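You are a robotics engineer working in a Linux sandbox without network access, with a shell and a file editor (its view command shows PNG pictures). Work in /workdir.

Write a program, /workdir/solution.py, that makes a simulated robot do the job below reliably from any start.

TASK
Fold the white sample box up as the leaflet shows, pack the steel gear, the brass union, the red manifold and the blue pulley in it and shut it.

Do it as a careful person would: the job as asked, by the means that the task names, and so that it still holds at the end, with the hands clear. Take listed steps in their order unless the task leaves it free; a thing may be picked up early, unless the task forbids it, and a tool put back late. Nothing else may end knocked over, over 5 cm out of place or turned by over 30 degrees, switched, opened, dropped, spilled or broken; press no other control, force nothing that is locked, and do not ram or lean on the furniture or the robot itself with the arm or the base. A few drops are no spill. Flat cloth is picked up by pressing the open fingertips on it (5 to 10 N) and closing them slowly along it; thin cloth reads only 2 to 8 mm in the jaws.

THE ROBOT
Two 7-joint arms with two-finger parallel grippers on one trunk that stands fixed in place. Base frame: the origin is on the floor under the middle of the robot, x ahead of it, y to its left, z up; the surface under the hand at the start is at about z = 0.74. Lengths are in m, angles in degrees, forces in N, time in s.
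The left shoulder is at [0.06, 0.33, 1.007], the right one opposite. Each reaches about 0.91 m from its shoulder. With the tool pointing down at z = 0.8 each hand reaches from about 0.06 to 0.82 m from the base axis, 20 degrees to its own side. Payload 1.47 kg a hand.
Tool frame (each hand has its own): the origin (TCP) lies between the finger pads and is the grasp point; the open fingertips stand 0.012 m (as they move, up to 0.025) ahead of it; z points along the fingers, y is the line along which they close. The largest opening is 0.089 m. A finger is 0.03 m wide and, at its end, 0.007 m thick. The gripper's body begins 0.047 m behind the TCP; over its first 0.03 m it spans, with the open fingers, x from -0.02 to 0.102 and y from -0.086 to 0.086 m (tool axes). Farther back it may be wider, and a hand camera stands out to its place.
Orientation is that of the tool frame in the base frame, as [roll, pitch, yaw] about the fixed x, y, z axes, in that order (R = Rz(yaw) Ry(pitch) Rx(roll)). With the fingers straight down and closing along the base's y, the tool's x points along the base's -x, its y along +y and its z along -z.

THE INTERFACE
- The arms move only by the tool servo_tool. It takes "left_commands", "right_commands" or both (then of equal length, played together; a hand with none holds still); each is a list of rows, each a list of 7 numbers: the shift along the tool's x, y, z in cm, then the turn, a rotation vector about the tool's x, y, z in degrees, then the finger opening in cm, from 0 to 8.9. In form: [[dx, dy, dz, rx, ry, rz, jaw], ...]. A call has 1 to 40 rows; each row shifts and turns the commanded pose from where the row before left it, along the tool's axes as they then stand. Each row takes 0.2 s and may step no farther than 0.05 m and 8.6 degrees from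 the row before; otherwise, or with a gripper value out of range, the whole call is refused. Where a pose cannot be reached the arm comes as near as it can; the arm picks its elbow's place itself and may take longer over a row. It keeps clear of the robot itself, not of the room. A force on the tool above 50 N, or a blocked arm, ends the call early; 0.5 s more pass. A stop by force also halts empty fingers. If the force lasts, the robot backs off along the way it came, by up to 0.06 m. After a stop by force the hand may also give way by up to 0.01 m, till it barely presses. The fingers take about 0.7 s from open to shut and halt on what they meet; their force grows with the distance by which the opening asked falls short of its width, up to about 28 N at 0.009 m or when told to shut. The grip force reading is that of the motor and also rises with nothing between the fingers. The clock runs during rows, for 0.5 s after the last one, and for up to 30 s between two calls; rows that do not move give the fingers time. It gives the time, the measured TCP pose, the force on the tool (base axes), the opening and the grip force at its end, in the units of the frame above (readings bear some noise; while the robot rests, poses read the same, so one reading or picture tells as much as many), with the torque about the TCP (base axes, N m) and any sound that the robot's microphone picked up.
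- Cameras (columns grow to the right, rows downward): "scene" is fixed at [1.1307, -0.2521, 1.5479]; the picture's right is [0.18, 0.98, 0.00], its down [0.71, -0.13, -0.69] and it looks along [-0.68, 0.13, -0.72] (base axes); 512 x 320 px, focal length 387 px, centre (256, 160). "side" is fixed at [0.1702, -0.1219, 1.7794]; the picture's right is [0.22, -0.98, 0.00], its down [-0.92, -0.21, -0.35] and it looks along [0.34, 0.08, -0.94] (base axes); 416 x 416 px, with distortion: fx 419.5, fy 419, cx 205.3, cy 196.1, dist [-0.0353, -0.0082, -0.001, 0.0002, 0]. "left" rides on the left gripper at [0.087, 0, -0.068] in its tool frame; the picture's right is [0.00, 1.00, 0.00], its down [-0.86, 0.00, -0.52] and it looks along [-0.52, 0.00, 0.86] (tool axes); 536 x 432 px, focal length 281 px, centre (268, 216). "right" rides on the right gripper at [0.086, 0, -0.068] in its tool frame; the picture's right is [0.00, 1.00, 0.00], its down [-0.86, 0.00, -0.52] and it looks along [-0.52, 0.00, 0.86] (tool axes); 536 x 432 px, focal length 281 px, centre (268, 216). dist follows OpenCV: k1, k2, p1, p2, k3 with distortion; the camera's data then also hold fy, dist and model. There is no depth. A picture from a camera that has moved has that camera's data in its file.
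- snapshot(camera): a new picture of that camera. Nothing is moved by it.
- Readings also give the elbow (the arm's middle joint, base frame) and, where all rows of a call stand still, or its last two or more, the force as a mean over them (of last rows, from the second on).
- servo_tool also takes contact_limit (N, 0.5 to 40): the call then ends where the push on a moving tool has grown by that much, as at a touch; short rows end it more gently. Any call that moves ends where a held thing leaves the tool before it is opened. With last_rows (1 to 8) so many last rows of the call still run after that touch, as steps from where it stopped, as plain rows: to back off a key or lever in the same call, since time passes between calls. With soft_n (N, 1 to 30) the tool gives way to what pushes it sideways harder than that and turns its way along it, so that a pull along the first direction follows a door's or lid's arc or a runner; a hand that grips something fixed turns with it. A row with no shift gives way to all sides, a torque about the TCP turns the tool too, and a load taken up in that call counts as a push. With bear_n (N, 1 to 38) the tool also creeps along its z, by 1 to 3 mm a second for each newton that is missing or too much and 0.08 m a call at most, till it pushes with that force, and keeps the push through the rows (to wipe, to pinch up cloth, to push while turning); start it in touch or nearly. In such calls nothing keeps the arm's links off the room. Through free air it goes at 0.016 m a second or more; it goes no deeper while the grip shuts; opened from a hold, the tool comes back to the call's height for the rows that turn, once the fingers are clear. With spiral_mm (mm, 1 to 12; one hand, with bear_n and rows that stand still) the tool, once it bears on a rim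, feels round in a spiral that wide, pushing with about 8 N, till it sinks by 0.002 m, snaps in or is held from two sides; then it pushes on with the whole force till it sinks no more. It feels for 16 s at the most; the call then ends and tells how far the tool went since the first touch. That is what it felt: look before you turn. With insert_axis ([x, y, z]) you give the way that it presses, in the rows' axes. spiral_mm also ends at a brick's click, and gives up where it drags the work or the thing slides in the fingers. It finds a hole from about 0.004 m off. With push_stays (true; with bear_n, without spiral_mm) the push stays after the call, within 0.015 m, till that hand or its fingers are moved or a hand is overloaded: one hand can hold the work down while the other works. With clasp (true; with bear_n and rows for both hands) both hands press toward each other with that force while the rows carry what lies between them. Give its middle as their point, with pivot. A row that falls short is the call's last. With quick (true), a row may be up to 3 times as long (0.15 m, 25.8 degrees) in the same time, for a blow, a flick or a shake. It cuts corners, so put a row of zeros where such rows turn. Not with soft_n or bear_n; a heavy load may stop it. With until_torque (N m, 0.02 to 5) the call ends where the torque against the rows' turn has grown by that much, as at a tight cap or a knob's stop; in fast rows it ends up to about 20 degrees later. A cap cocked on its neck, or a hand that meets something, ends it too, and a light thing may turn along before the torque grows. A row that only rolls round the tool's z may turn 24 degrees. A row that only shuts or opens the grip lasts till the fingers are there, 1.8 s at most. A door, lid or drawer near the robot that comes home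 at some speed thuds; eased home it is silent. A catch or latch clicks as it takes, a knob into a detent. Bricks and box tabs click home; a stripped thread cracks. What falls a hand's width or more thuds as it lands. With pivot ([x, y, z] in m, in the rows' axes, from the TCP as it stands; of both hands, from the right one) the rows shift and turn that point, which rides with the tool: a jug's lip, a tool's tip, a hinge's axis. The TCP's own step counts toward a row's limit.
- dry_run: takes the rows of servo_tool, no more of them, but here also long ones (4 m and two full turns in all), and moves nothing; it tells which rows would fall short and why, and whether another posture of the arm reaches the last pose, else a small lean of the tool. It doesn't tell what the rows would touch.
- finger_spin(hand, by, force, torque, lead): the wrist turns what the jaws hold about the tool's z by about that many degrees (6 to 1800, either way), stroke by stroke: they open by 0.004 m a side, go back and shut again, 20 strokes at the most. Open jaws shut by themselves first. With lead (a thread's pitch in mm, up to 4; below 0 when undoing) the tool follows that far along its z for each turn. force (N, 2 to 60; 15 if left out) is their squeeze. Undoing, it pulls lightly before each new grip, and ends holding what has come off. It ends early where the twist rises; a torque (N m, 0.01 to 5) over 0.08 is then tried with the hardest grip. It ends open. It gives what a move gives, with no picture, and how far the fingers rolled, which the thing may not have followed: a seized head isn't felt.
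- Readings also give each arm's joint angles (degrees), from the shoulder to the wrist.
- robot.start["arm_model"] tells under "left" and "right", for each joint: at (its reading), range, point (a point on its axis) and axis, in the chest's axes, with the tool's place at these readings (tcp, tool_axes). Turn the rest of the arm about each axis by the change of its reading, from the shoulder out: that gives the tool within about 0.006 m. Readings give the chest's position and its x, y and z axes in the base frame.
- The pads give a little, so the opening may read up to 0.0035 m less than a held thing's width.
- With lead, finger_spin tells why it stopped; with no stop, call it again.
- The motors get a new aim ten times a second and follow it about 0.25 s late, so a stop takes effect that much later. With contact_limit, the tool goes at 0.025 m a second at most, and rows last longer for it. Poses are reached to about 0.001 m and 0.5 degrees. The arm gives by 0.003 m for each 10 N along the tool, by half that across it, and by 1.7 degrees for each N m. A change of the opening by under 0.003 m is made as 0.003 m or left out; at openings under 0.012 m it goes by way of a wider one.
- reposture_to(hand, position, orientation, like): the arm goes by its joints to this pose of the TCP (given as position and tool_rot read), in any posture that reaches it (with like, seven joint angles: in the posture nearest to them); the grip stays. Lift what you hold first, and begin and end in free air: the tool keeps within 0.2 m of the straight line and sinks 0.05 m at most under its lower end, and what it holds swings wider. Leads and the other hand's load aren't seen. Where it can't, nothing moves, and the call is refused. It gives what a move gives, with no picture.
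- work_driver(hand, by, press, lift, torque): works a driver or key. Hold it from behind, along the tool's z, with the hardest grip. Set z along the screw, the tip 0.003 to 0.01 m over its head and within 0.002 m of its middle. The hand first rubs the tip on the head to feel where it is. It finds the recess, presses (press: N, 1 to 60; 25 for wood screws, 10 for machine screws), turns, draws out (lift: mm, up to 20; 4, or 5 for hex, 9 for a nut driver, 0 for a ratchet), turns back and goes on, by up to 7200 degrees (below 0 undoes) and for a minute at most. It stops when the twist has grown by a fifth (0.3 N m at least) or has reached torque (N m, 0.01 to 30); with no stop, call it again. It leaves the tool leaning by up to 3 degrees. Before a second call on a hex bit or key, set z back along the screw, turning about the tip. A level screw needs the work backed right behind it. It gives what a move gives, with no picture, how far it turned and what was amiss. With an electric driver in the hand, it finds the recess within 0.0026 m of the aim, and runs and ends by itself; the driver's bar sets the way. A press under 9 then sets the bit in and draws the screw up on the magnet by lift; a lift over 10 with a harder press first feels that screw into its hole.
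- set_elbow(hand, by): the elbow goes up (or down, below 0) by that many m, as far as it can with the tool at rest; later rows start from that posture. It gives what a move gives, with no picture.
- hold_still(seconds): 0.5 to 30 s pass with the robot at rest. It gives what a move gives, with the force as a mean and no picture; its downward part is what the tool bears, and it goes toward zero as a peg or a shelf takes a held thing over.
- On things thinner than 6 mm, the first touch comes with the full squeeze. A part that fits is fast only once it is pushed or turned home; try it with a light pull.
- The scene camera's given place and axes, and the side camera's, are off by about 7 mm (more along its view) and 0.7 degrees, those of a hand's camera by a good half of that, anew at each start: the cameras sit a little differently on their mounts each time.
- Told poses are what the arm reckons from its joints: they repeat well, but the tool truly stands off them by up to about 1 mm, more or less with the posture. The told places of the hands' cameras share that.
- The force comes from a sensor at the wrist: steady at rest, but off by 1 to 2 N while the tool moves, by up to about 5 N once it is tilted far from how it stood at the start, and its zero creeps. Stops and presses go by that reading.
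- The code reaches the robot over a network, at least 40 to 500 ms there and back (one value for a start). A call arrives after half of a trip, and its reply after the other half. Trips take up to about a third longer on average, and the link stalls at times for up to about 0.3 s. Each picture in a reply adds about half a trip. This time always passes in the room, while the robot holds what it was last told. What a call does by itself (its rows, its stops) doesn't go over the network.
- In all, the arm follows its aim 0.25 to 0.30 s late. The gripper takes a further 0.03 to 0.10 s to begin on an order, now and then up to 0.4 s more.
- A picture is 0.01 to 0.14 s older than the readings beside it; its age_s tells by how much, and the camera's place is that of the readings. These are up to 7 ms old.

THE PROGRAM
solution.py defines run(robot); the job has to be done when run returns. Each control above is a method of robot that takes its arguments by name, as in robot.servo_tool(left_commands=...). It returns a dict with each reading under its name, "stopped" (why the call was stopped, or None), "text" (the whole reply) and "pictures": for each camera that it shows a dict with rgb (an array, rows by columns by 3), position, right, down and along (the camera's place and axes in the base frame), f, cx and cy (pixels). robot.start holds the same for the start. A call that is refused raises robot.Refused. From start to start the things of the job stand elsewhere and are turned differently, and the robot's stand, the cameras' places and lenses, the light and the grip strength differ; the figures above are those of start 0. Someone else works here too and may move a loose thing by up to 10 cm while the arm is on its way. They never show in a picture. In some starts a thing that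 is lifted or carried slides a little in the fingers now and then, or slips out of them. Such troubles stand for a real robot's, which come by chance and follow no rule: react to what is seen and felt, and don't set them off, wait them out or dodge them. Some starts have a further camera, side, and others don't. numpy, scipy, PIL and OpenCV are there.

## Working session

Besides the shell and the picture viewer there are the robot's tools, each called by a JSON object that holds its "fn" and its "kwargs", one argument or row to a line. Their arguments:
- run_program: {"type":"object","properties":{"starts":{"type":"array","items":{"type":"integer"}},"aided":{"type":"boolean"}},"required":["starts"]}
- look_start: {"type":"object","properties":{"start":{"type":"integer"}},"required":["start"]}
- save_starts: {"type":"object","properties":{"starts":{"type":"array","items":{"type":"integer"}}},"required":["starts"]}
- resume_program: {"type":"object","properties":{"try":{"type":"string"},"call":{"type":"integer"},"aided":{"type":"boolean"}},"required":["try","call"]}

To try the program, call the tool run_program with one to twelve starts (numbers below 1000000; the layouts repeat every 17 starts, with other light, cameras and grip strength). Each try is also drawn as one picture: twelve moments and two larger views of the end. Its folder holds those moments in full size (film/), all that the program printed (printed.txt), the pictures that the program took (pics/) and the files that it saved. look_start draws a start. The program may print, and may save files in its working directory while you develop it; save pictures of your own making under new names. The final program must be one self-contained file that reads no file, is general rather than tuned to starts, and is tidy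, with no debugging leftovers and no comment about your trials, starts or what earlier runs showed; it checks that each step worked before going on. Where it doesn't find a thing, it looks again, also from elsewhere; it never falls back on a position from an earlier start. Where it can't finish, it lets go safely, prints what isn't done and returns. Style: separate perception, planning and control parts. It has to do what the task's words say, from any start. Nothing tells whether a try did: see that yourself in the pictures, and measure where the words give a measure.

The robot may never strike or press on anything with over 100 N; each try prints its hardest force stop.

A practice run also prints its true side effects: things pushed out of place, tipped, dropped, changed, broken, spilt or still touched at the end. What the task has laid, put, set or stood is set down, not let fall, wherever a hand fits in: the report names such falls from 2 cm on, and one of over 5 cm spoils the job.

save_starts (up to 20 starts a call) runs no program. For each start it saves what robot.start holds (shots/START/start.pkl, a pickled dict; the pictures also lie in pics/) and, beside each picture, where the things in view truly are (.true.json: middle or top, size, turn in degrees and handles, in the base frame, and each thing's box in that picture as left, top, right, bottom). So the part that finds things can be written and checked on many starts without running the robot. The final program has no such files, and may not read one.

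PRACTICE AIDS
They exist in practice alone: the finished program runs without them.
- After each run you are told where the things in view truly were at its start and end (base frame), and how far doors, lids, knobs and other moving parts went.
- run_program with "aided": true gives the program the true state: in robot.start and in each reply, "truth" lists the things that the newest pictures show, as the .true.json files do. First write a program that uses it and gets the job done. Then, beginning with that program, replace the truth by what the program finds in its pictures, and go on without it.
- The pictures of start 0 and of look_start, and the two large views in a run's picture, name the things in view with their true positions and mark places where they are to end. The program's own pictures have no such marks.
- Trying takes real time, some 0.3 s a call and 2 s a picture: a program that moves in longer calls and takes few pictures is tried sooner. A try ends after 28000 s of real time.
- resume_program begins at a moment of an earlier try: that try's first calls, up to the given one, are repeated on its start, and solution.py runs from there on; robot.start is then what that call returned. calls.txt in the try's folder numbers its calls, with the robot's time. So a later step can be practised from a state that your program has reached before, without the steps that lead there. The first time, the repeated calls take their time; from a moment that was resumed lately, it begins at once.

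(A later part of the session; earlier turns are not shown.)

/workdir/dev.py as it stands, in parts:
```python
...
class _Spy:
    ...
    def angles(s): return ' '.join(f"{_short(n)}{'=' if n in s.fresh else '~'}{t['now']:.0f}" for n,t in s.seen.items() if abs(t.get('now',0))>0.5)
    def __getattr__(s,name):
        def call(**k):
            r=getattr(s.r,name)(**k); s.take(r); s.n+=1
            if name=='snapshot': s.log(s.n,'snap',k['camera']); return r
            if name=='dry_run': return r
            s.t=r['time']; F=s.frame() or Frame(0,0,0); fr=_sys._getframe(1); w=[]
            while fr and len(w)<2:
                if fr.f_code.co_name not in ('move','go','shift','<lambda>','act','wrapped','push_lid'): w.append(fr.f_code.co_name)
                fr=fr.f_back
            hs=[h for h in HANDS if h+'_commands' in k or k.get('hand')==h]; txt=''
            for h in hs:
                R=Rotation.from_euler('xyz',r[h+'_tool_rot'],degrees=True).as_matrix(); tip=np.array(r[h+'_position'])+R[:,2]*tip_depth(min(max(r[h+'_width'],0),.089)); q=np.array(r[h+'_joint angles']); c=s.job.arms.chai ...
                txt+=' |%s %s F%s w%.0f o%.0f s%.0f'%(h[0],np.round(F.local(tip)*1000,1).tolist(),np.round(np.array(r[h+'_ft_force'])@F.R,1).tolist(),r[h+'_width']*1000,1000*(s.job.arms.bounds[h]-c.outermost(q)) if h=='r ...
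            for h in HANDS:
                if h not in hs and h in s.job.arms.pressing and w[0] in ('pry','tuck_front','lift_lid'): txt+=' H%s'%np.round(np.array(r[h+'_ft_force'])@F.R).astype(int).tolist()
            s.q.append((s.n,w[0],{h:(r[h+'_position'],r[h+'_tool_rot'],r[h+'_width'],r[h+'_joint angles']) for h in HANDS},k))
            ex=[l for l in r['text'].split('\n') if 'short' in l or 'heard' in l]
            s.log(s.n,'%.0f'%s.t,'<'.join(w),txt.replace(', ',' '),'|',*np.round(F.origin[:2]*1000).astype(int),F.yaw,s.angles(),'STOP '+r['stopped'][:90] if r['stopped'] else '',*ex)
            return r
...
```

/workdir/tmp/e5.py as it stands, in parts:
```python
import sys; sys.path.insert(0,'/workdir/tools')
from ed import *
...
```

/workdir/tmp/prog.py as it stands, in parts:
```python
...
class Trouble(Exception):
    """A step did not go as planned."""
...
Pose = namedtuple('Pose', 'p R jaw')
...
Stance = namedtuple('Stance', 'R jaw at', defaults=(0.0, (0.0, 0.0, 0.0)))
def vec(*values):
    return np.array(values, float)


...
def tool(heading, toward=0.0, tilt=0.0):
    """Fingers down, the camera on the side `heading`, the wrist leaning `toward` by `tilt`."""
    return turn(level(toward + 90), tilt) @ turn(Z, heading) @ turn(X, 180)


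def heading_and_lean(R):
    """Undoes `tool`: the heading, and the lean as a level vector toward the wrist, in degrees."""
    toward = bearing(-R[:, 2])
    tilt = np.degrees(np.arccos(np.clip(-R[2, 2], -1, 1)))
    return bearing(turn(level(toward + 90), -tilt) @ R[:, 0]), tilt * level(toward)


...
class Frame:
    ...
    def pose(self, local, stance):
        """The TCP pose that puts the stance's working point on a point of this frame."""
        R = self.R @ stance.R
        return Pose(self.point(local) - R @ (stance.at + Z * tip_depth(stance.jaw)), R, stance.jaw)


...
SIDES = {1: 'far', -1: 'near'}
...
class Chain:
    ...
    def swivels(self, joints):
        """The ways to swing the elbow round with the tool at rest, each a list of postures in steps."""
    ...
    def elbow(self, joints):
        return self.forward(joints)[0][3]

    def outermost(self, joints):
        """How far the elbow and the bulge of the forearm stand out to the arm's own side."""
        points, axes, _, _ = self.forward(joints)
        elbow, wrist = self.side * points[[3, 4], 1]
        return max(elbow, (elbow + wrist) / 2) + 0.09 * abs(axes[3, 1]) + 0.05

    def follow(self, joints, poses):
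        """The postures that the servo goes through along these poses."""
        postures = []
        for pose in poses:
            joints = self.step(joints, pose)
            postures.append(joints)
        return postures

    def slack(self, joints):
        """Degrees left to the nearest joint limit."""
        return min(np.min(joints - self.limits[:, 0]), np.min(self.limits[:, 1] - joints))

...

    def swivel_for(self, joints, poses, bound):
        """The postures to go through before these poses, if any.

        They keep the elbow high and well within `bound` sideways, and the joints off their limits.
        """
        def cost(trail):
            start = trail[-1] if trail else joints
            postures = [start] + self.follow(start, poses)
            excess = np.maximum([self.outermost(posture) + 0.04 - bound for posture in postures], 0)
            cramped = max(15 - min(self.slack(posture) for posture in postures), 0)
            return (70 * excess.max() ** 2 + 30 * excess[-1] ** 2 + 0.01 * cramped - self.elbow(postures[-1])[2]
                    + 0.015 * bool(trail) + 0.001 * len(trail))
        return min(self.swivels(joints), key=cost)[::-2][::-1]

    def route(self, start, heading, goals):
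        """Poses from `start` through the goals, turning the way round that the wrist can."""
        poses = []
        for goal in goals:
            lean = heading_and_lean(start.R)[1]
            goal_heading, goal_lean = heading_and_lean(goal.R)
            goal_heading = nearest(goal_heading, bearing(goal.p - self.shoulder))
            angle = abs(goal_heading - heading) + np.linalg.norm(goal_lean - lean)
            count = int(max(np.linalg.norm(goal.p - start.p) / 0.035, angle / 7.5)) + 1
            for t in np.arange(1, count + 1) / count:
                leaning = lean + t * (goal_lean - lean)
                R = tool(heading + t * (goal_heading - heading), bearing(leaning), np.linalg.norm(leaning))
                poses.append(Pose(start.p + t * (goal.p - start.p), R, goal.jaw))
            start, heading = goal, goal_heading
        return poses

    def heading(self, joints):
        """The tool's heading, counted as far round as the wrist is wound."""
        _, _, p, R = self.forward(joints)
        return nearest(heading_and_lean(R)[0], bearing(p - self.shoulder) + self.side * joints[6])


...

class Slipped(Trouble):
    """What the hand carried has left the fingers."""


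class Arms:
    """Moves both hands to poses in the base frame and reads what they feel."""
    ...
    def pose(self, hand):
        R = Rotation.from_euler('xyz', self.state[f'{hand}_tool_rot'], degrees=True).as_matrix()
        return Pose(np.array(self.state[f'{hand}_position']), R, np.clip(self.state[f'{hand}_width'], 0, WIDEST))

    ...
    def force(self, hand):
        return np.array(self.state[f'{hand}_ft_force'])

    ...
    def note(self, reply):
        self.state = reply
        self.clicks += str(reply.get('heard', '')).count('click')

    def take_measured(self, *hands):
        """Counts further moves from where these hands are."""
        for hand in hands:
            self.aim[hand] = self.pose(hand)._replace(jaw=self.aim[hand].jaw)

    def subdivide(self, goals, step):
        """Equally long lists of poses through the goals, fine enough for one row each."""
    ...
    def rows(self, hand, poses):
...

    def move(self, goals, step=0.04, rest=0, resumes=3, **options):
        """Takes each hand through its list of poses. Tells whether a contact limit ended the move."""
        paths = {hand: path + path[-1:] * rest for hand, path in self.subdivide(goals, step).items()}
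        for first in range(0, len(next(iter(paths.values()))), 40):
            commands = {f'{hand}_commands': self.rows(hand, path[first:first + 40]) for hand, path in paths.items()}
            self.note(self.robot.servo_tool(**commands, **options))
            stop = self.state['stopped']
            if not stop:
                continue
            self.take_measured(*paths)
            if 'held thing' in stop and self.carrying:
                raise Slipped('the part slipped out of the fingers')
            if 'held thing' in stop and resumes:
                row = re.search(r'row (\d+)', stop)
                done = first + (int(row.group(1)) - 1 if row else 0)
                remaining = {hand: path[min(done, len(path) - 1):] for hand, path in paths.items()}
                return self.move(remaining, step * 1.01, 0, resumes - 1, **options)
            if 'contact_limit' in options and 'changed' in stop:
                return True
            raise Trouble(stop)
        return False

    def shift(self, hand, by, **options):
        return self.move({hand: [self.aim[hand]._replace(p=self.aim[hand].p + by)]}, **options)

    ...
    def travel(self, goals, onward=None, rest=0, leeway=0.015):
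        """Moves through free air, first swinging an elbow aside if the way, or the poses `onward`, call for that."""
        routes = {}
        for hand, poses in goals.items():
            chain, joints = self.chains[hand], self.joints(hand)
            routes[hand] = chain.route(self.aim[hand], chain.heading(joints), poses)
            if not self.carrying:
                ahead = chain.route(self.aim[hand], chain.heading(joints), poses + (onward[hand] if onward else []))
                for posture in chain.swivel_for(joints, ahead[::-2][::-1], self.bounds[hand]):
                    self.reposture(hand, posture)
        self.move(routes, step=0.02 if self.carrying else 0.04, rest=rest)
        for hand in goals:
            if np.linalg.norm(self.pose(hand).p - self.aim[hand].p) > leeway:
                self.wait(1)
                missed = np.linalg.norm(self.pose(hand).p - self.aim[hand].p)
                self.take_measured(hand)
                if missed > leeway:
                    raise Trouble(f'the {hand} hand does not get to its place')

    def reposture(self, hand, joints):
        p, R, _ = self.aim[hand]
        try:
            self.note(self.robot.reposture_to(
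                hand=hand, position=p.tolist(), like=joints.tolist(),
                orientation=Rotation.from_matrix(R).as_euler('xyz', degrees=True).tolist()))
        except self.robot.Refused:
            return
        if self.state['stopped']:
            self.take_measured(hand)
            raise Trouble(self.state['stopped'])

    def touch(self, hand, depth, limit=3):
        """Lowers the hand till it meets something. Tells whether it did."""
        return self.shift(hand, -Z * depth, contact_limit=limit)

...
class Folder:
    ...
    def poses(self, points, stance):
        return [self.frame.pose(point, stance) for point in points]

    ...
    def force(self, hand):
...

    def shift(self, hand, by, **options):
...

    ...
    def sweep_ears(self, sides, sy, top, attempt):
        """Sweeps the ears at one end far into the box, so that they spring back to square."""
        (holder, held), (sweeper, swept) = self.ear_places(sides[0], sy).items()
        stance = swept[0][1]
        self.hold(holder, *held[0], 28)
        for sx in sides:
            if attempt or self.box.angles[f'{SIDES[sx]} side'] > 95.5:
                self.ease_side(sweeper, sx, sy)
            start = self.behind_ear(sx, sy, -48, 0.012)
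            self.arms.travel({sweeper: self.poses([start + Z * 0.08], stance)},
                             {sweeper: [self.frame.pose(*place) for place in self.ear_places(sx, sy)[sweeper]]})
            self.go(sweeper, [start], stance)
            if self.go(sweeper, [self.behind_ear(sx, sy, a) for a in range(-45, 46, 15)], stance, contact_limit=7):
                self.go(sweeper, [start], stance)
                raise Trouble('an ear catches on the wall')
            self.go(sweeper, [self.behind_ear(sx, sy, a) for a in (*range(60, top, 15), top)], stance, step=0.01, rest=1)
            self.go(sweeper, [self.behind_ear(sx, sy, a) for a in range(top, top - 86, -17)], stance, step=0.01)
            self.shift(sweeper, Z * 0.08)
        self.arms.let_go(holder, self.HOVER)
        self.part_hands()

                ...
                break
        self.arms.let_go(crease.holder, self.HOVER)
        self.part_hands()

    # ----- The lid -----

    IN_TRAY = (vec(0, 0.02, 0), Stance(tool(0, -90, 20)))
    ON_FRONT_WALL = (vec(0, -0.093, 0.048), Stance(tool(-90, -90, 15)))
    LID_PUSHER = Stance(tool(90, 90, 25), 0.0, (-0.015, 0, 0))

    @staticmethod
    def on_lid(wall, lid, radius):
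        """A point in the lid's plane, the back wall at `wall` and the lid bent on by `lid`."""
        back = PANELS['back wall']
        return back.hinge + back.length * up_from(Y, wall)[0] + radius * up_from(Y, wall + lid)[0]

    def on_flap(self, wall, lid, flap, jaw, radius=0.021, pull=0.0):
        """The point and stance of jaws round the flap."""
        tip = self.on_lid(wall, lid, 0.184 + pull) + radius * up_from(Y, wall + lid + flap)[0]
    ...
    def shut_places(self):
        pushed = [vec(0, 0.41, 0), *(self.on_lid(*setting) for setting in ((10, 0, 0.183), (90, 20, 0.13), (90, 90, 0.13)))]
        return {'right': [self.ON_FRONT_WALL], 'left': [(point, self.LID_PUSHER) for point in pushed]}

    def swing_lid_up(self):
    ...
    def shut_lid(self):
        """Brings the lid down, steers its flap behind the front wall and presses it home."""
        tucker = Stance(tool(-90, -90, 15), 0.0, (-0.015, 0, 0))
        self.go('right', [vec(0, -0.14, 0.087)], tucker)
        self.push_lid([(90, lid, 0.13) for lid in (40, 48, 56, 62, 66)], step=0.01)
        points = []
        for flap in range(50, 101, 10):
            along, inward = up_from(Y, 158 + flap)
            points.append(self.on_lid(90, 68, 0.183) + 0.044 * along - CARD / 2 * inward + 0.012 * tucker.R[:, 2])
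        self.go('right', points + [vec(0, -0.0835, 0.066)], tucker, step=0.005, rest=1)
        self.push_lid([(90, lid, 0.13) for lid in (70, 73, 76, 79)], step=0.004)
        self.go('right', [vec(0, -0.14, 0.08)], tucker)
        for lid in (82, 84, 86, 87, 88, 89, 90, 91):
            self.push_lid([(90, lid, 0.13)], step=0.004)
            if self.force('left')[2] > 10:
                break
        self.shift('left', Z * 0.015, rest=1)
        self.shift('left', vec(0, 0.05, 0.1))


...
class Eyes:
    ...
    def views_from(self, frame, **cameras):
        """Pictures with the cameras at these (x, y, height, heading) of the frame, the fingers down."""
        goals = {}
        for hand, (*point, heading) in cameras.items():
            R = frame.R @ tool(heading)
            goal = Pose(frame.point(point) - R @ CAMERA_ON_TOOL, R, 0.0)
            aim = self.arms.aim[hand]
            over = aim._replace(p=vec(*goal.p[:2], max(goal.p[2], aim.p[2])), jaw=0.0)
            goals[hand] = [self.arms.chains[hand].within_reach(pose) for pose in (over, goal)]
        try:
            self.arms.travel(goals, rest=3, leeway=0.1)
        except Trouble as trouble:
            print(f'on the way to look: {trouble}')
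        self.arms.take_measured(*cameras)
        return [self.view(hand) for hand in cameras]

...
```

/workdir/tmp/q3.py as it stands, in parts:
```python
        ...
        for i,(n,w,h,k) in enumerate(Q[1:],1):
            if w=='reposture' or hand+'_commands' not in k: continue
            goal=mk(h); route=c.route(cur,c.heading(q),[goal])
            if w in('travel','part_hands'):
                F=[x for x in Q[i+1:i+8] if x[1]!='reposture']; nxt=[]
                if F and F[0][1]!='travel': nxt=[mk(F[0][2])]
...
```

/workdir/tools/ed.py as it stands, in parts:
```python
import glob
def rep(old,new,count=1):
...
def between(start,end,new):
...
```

```bash
cd /workdir && cat > tmp/e6.py <<'EOF'
import sys; sys.path.insert(0,'/workdir/tools')
from ed import *
between("    def swivel_for(self, joints, poses, bound):","    def route(self, start, heading, goals):",'''    def swivel_for(self, joints, poses, bound):
        """The postures to go through before these poses, if any.

        They keep the elbow high and within `bound` sideways, and the joints off their limits. With the
        shoulder turned little, the upper arm leans forward and back as the hand moves, rather than outward.
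        """
        def cost(trail):
            start = trail[-1] if trail else joints
            postures = np.array([start] + self.follow(start, poses))
            excess = np.maximum([self.outermost(posture) + 0.012 - bound for posture in postures], 0)
            cramped = max(15 - min(self.slack(posture) for posture in postures), 0)
            turned = max(abs(postures[-1, 0]) - 45, 0)
            return (120 * excess.max() ** 2 + 60 * excess[-1] ** 2 + 0.01 * cramped + 0.001 * turned
                    - self.elbow(postures[-1])[2] + 0.015 * bool(trail) + 0.001 * len(trail))
        return min(self.swivels(joints), key=cost)[::-2][::-1]

    def poses_within(self, joints, poses, bound):
        """How many of the poses the servo gets through before it takes the elbow beyond the bound."""
        bound = max(bound, self.outermost(joints) + 0.001)
        postures = self.follow(joints, poses)
        return next((k for k, posture in enumerate(postures) if self.outermost(posture) > bound), len(poses))

''')
between("    def move(self, goals, step=0.04, rest=0, resumes=3, **options):","    def shift(self, hand, by, **options):",'''    def is_free(self, hand):
        return (hand not in self.pressing and np.linalg.norm(self.force(hand)) < 5
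                and np.linalg.norm(self.pose(hand).p - self.aim[hand].p) < 0.004)

    def clear_rows(self, hand, poses):
        """How many of the poses to go through before seeing to the elbow, which is swung in when it is time."""
        def count():
            return self.chains[hand].poses_within(self.joints(hand), poses, self.bounds[hand] + 0.01)
        if not self.is_free(hand):
            return len(poses)
        if count() < min(2, len(poses)):
            self.swing_elbow(hand, poses[:10])
        return max(count(), 2)

    def move(self, goals, step=0.04, rest=0, resumes=3, **options):
        """Takes each hand through its list of poses. Tells whether a contact limit ended the move."""
        paths = {hand: path + path[-1:] * rest for hand, path in self.subdivide(goals, step).items()}
        while any(paths.values()):
            count = min(self.clear_rows(hand, path[:40]) for hand, path in paths.items())
            commands = {f'{hand}_commands': self.rows(hand, path[:count]) for hand, path in paths.items()}
            self.note(self.robot.servo_tool(**commands, **options))
            stop = self.state['stopped']
            if stop:
                self.take_measured(*paths)
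                if 'contact_limit' in options and 'changed' in stop:
                    return True
                if 'held thing' in stop and self.carrying:
                    raise Trouble('the part slipped out of the fingers')
                if 'held thing' not in stop or not resumes:
                    raise Trouble(stop)
                row = re.search(r'row (\\d+)', stop)
                done = int(row.group(1)) - 1 if row else 0
                remaining = {hand: path[min(done, len(path) - 1):] for hand, path in paths.items()}
                return self.move(remaining, step * 1.01, 0, resumes - 1, **options)
            paths = {hand: path[count:] for hand, path in paths.items()}
        return False

''')
between("            if not self.carrying:\n                ahead","        self.move(routes, step=0.02 if self.carrying",'''            ahead = chain.route(self.aim[hand], chain.heading(joints), poses + (onward[hand] if onward else []))
            if not self.carrying:
                self.swing_elbow(hand, ahead[::-2][::-1])
''')
between("    def reposture(self, hand, joints):","    def touch(self, hand, depth, limit=3):",'''    def swing_elbow(self, hand, poses):
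        """Takes the posture that suits these poses, with the hand staying where it is."""
        p, R, _ = self.aim[hand]
        orientation = Rotation.from_matrix(R).as_euler('xyz', degrees=True)
        for joints in self.chains[hand].swivel_for(self.joints(hand), poses, self.bounds[hand]):
            try:
                self.note(self.robot.reposture_to(hand=hand, position=p.tolist(), orientation=orientation.tolist(),
                                                  like=joints.tolist()))
            except self.robot.Refused:
                return
            if self.state['stopped']:
                self.take_measured(hand)
                raise Trouble(self.state['stopped'])

''')
rep('''class Slipped(Trouble):
    """What the hand carried has left the fingers."""


''','')
rep("raise Slipped('the part slipped out of the fingers')","raise Trouble('the part slipped out of the fingers')")
rep('''            over = aim._replace(p=vec(*goal.p[:2], max(goal.p[2], aim.p[2])), jaw=0.0)
''','''            over = Pose(vec(*goal.p[:2], max(goal.p[2], aim.p[2])), tool(heading_and_lean(aim.R)[0]), 0.0)
''')
rep("self.box.angles[f'{SIDES[sx]} side'] > 95.5","self.box.angles[f'{SIDES[sx]} side'] > 91.5")
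rep('''        pushed = [vec(0, 0.41, 0), *(self.on_lid(*setting) for setting in ((10, 0, 0.183), (90, 20, 0.13), (90, 90, 0.13)))]
        return {'right': [self.ON_FRONT_WALL], 'left': [(point, self.LID_PUSHER) for point in pushed]}
''','''        pushed = [vec(0, 0.41, 0), self.on_lid(10, 0, 0.183), self.on_lid(90, 20, 0.13), self.on_lid(90, 90, 0.13)]
        return {'right': [self.ON_FRONT_WALL, (vec(0, -0.14, 0.087), self.TUCKER), (vec(0, -0.084, 0.066), self.TUCKER),
                          (vec(0, -0.14, 0.08), self.TUCKER)],
                'left': [(point, self.LID_PUSHER) for point in pushed]}
''')
rep('''    LID_PUSHER = Stance(tool(90, 90, 25), 0.0, (-0.015, 0, 0))
''','''    LID_PUSHER = Stance(tool(90, 90, 25), 0.0, (-0.015, 0, 0))
    TUCKER = Stance(tool(-90, -90, 15), 0.0, (-0.015, 0, 0))
''')
rep('''        tucker = Stance(tool(-90, -90, 15), 0.0, (-0.015, 0, 0))
''','''        tucker = self.TUCKER
''')
EOF
tools/py tmp/e6.py; sed -i "s/'move','go','shift'/'move','go','clear_rows','shift'/" dev.py; sed -i "s/w=='reposture'/w in ('reposture','swing_elbow')/; s/x\[1\]!='reposture'/x[1] not in ('reposture','swing_elbow')/" tmp/q3.py; sleep 200; cat /tmp/bash_jobs.1000/8f2a6f80ea4a/stdout
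```

```text
1962 solution.py
2
```

```bash
cat /tmp/bash_jobs.1000/8f2a6f80ea4a/stdout | tail -60; ls /tmp/bash_jobs.1000/8f2a6f80ea4a; cat /tmp/bash_jobs.1000/8f2a6f80ea4a/rc; ps aux | grep -c evp
```

```text
1962 solution.py
2
pid
stderr
stdout
waiter
10cat: /tmp/bash_jobs.1000/8f2a6f80ea4a/rc: No such file or directory
```

```bash
cd /workdir; wc -l src/*.py; cat src/0_geometry.py; cat tools/evp.py
```

```text
  271 src/0_geometry.py
  367 src/1_perception.py
  305 src/2_planning.py
  585 src/3_control.py
  362 src/4_job.py
 1890 total
"""Folds the sample box as its leaflet shows, packs the four parts and shuts it.

The file has five parts: geometry (frames, the hand and the box's cutting
pattern), perception, planning, control, and the job that ties them together.
Lengths are in metres, angles in degrees and forces in newtons.
"""
import re
from collections import namedtuple
from contextlib import suppress

import cv2
import numpy as np
from scipy.spatial.transform import Rotation


class Trouble(Exception):
    """A step did not go as planned."""


# =============================================================================
# Geometry
# =============================================================================

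X, Y, Z = np.eye(3)
HANDS = ('left', 'right')
OWN_SIDE = {'left': 1, 'right': -1}
TABLE_HEIGHT = 0.74
WIDEST = 0.089
CAMERA_ON_TOOL = np.array([0.087, 0.0, -0.068])

Pose = namedtuple('Pose', 'p R jaw')
# How a hand is held: its orientation, its opening and the point that does the
# work, given in tool axes from the middle of the fingertips.
Stance = namedtuple('Stance', 'R jaw at', defaults=(0.0, (0.0, 0.0, 0.0)))


def vec(*values):
    return np.array(values, float)


def sin(angle):
    return np.sin(np.radians(angle))


def cos(angle):
    return np.cos(np.radians(angle))


def bearing(v):
    return np.degrees(np.arctan2(v[1], v[0]))


def limited(v, most):
    """The vector, shortened to that length if it is longer."""
    return v * min(1, most / (np.linalg.norm(v) + 1e-12))


def level(angle):
    """The level unit vector with that bearing."""
    return vec(cos(angle), sin(angle), 0)


def turn(axis, angle):
    """The rotation about a unit axis."""
    return cv2.Rodrigues(np.asarray(axis, float) * np.radians(angle))[0]


def turn_between(R0, R1):
    """The rotation vector from R0 to R1, in R0's axes and in degrees."""
    return Rotation.from_matrix(R0.T @ R1).as_rotvec(degrees=True)


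def tool(heading, toward=0.0, tilt=0.0):
    """Fingers down, the camera on the side `heading`, the wrist leaning `toward` by `tilt`."""
    return turn(level(toward + 90), tilt) @ turn(Z, heading) @ turn(X, 180)


def heading_and_lean(R):
    """Undoes `tool`: the heading, and the lean as a level vector toward the wrist, in degrees."""
    toward = bearing(-R[:, 2])
    tilt = np.degrees(np.arccos(np.clip(-R[2, 2], -1, 1)))
    return bearing(turn(level(toward + 90), -tilt) @ R[:, 0]), tilt * level(toward)


def nearest(angle, to):
    """The same direction as `angle`, within half a turn of `to`."""
    return to + (angle - to + 180) % 360 - 180


def pad(heading, outward, tilt, jaw):
    """The stance in which the outer finger's pad works on a panel, leaning outward."""
    R = tool(heading, bearing(outward), tilt)
    return Stance(R, jaw, (0.0, np.sign(R[:, 1] @ outward) * jaw / 2, 0.0))


def raised(pose, height):
    return pose._replace(p=pose.p + Z * height)


def tip_depth(jaw):
    """How far the fingertips stand ahead of the TCP at that opening."""
    return np.sqrt(0.055 ** 2 - (jaw / 2 - 0.009) ** 2) - 0.0299


def finger_blocks(jaw):
    """Blocks (lowest corner, highest corner) round both fingers, in tool axes."""
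    tip, half = tip_depth(jaw), jaw / 2
    blocks = []
    for inner, outer, ahead, behind in ((0, 0.009, 0, 0.02), (0, 0.013, 0.02, 0.04),
                                        (0, 0.028, 0.04, 0.05), (-half, 0.041, 0.05, 0.075)):
        for side in (1, -1):
            low, high = sorted((side * (half + inner), side * (half + outer)))
            blocks.append((vec(-0.016, low, tip - behind), vec(0.016, high, tip - ahead)))
    return blocks


def hand_blocks(jaw):
    """The fingers, the gripper's body, its motor, the camera and the wrist."""
    return finger_blocks(jaw) + [
        (vec(-0.022, -0.052, -0.150), vec(0.038, 0.052, -0.045)),
        (vec(-0.056, -0.025, -0.125), vec(-0.022, 0.025, -0.080)),
        (vec(0.038, -0.022, -0.100), vec(0.102, 0.022, -0.060)),
        (vec(-0.050, -0.050, -0.300), vec(0.050, 0.050, -0.150))]


def corners(low, high):
    return np.array([(x, y, z) for x in (low[0], high[0]) for y in (low[1], high[1])
                     for z in (low[2], high[2])])


class Frame:
    """A level frame on the table top."""

    def __init__(self, x, y, yaw, z=TABLE_HEIGHT):
        self.origin, self.yaw, self.R = vec(x, y, z), yaw, turn(Z, yaw)

    def moved(self, dx=0.0, dy=0.0, dyaw=0.0):
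        x, y, z = self.origin
        return Frame(x + dx, y + dy, self.yaw + dyaw, z)

    def is_near(self, other, distance, angle):
        return np.linalg.norm(self.origin - other.origin) < distance and abs(self.yaw - other.yaw) < angle

    def point(self, local):
        return self.origin + np.asarray(local, float) @ self.R.T

    def local(self, point):
        return (np.asarray(point, float) - self.origin) @ self.R

    def pose(self, local, stance):
        """The TCP pose that puts the stance's working point on a point of this frame."""
        R = self.R @ stance.R
        return Pose(self.point(local) - R @ (stance.at + Z * tip_depth(stance.jaw)), R, stance.jaw)


# The cutting pattern lies in the box's frame: the origin is under the middle of
# the bottom, y runs toward the lid and x toward the side far from the robot.
CARD = 0.003
Panel = namedtuple('Panel', 'parent hinge outward length outline')
SIDES = {1: 'far', -1: 'near'}
ENDS = {1: 'back', -1: 'front'}


def cutting_pattern():
    """Every panel by name, parents first. A panel folds up about its hinge."""
    panels = {}

    def add(name, parent, outward, hinge_at, length, outline):
        hinge = outward * hinge_at + Z * CARD / 2
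        panels[name] = Panel(parent, hinge, outward, length, np.array(outline, float))

    def both_ways(*half):
        return list(half) + [(-x, y) for x, y in reversed(half)]

    add('bottom', None, Y, 0.0, 0.0, both_ways((0.0915, -0.0965), (0.0915, 0.0967)))
    add('front wall', 'bottom', -Y, 0.0965, 0.0511, both_ways((0.0925, -0.0965), (0.0925, -0.1476)))
    add('wall top', 'front wall', -Y, 0.1476, 0.0067, both_ways((0.0885, -0.1476), (0.0885, -0.1543)))
    add('inner wall', 'wall top', -Y, 0.1543, 0.0487, both_ways(
        (0.0888, -0.1543), (0.086, -0.2028), (0.067, -0.2028), (0.067, -0.2058), (0.034, -0.2058),
        (0.034, -0.2028)))
    add('back wall', 'bottom', Y, 0.0967, 0.0507, both_ways((0.091, 0.0967), (0.091, 0.1474)))
    add('lid', 'back wall', Y, 0.1474, 0.183, both_ways((0.0875, 0.1474), (0.0875, 0.3304)))
    add('flap', 'lid', Y, 0.3304, 0.044, both_ways((0.0825, 0.3304), (0.0705, 0.3743)))
    side = vec((0.0915, -0.0932), (0.1425, -0.0932), (0.1425, 0.0932), (0.0915, 0.0932))
    ear = vec((0.0945, 0.0932), (0.1405, 0.0932), (0.1405, 0.133), (0.1305, 0.1525), (0.0945, 0.1525))
    wing = vec((0.0875, 0.1545), (0.097, 0.157), (0.1128, 0.171), (0.1215, 0.185), (0.13, 0.202),
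               (0.13, 0.308), (0.0875, 0.3248))
    for sx, which in SIDES.items():
        add(f'{which} side', 'bottom', sx * X, 0.0915, 0.051, side * (sx, 1))
        add(f'{which} wing', 'lid', sx * X, 0.087, 0.043, wing * (sx, 1))
        for sy, end in ENDS.items():
            add(f'{which} {end} ear', f'{which} side', sy * Y, 0.0932, 0.059, ear * (sx, sy))
    return panels


PANELS = cutting_pattern()


def along_outline(outline, spacing):
    """Points along a closed outline, and the outward normal at each, in space."""
    following = np.roll(outline, -1, axis=0)
    sense = np.sign(np.sum(outline[:, 0] * following[:, 1] - outline[:, 1] * following[:, 0]))
    points, normals = [], []
    for a, b in zip(outline, following):
        length = np.linalg.norm(b - a)
        count = int(round(length / spacing))
        for k in range(count):
            points.append((*(a + (b - a) * (k + 0.5) / count), 0.0))
            normals.append(sense * vec(b[1] - a[1], a[0] - b[0], 0) / length)
    return np.array(points), np.array(normals)


RIMS = {name: along_outline(panel.outline, 0.006) for name, panel in PANELS.items()}


# Once its tabs are home, the front wall holds all of these panels square.
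LOCKED = dict.fromkeys(('front wall', 'wall top', 'inner wall', 'far side', 'near side', 'far front ear',
                        'near front ear'), 90.0)


class Box:
    """Where the box lies and how far each panel is folded."""

    def __init__(self, frame, angles=None):
        self.frame = frame
        self.angles = dict(dict.fromkeys(PANELS, 0.0), **(angles or {}))

    def placed(self, frame):
        return Box(frame, self.angles)

    def folded(self, angles):
        return Box(self.frame, dict(self.angles, **angles))

    def is_locked(self):
        return LOCKED.items() <= self.angles.items()

    def placements(self):
        """For each panel the rotation and shift from the cutting pattern to the base frame."""
        found = {None: (self.frame.R, self.frame.origin)}
        for name, panel in PANELS.items():
            R, shift = found[panel.parent]
            fold = turn((panel.outward[1], -panel.outward[0], 0), self.angles[name])
            found[name] = (R @ fold, shift + R @ (panel.hinge - fold @ panel.hinge))
        del found[None]
        return found

    def rim(self):
        """Points along the edges of all panels, in the base frame."""
        return np.vstack([(RIMS[name][0] + Z * CARD / 2) @ R.T + shift
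                          for name, (R, shift) in self.placements().items()])


def upright(radius, *heights):
    return np.array([level(a) * radius + Z * z for a in range(0, 360, 20) for z in heights])


def lying(radius, length, sides, height):
    return np.array([(x, radius * cos(a), height + radius * sin(a))
                     for a in np.arange(sides) * 360 / sides for x in (-length / 2, length / 2)])


# Each part as it lies: length, width and height, whether it is round, the convex
# pieces that show its colour, and its place in the box.
Kind = namedtuple('Kind', 'size is_round pieces place')
KINDS = {
    'steel gear': Kind(vec(0.047, 0.047, 0.016), True, [upright(0.0225, 0.013, 0.016)], (0.036, 0.033)),
    'brass union': Kind(vec(0.052, 0.025, 0.022), False,
                        [lying(0.0125, 0.025, 6, 0.011), lying(0.006, 0.052, 12, 0.011)], (-0.036, -0.035)),
    'red manifold': Kind(vec(0.060, 0.030, 0.018), False,
                         [corners((-0.03, -0.015, 0), (0.03, 0.015, 0.018))], (0.036, -0.035)),
    'blue pulley': Kind(vec(0.045, 0.045, 0.018), True, [upright(0.0225, 0, 0.018)], (-0.036, 0.033))}
# offline check of find_part on stored pictures: old against new
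from dv import *
import glob,prog_old,multiprocessing as mp
NAMES=sys.argv[2].split(',') if len(sys.argv)>2 else list(KINDS)
def one(r):
    r=r.split('/')[-1]; Ls=list(looks(r)); L0,_,v0=Ls[0]; out=[]
    if 'resume' in r or len(v0)<5: return []
    t=Table([v for v,_,_ in v0[:5]],L0['box'])
    for L,prev,vs in Ls:
        for i,(v,rgb,p) in enumerate(vs):
            if prev and 'left' in p.split('/')[-1]: continue
            if prev: v.discount_beyond(t)
            box=L['box'] if not prev or i>=len(vs)-2 else prev['box']
            for n in NAMES:
                n=[k for k in KINDS if n in k][0]
                T=[np.array(x['truth'][n]['centre'][:2]) for x in (L,prev or L,L0) if n in x['truth']]
                res=[]
                for f in (prog_old.find_part,find_part):
                    a=f(v,n,box,t); res.append(None if not a else (1000*min([np.linalg.norm(a.frame.origin[:2]-q) for q in T]+[9]),a.fit,a.frame.origin[:2]))
                out.append((r,p.split('/')[-1],n,*res))
    return out
R=sum(mp.Pool(8).map(one,sorted(glob.glob('/workdir/runs/'+sys.argv[1]))),[])
pickle.dump(R,open('/workdir/tmp/evp.pkl','wb'))
for n in KINDS:
    X_=[x for x in R if x[2]==n]
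    if not X_: continue
    for k,lab in ((3,'old'),(4,'new')):
        g=[x[k] for x in X_ if x[k] and x[k][0]<12]; b=[x for x in X_ if x[k] and x[k][0]>=12]
        print(n,lab,'good',len(g),'err',np.percentile([a[0] for a in g],[50,95,100]),'fit',np.percentile([a[1] for a in g],[0,5,50]),'bad',len(b))
    print('   bad new:',[(x[0][4:],x[1][:-4],int(x[4][0]),round(x[4][1],2)) for x in X_ if x[4] and x[4][0]>=12][:14])
    print('   lost:',[(x[0][4:],x[1][:-4],round(x[3][1],2)) for x in X_ if x[3] and x[3][0]<12 and not x[4]][:14])
```

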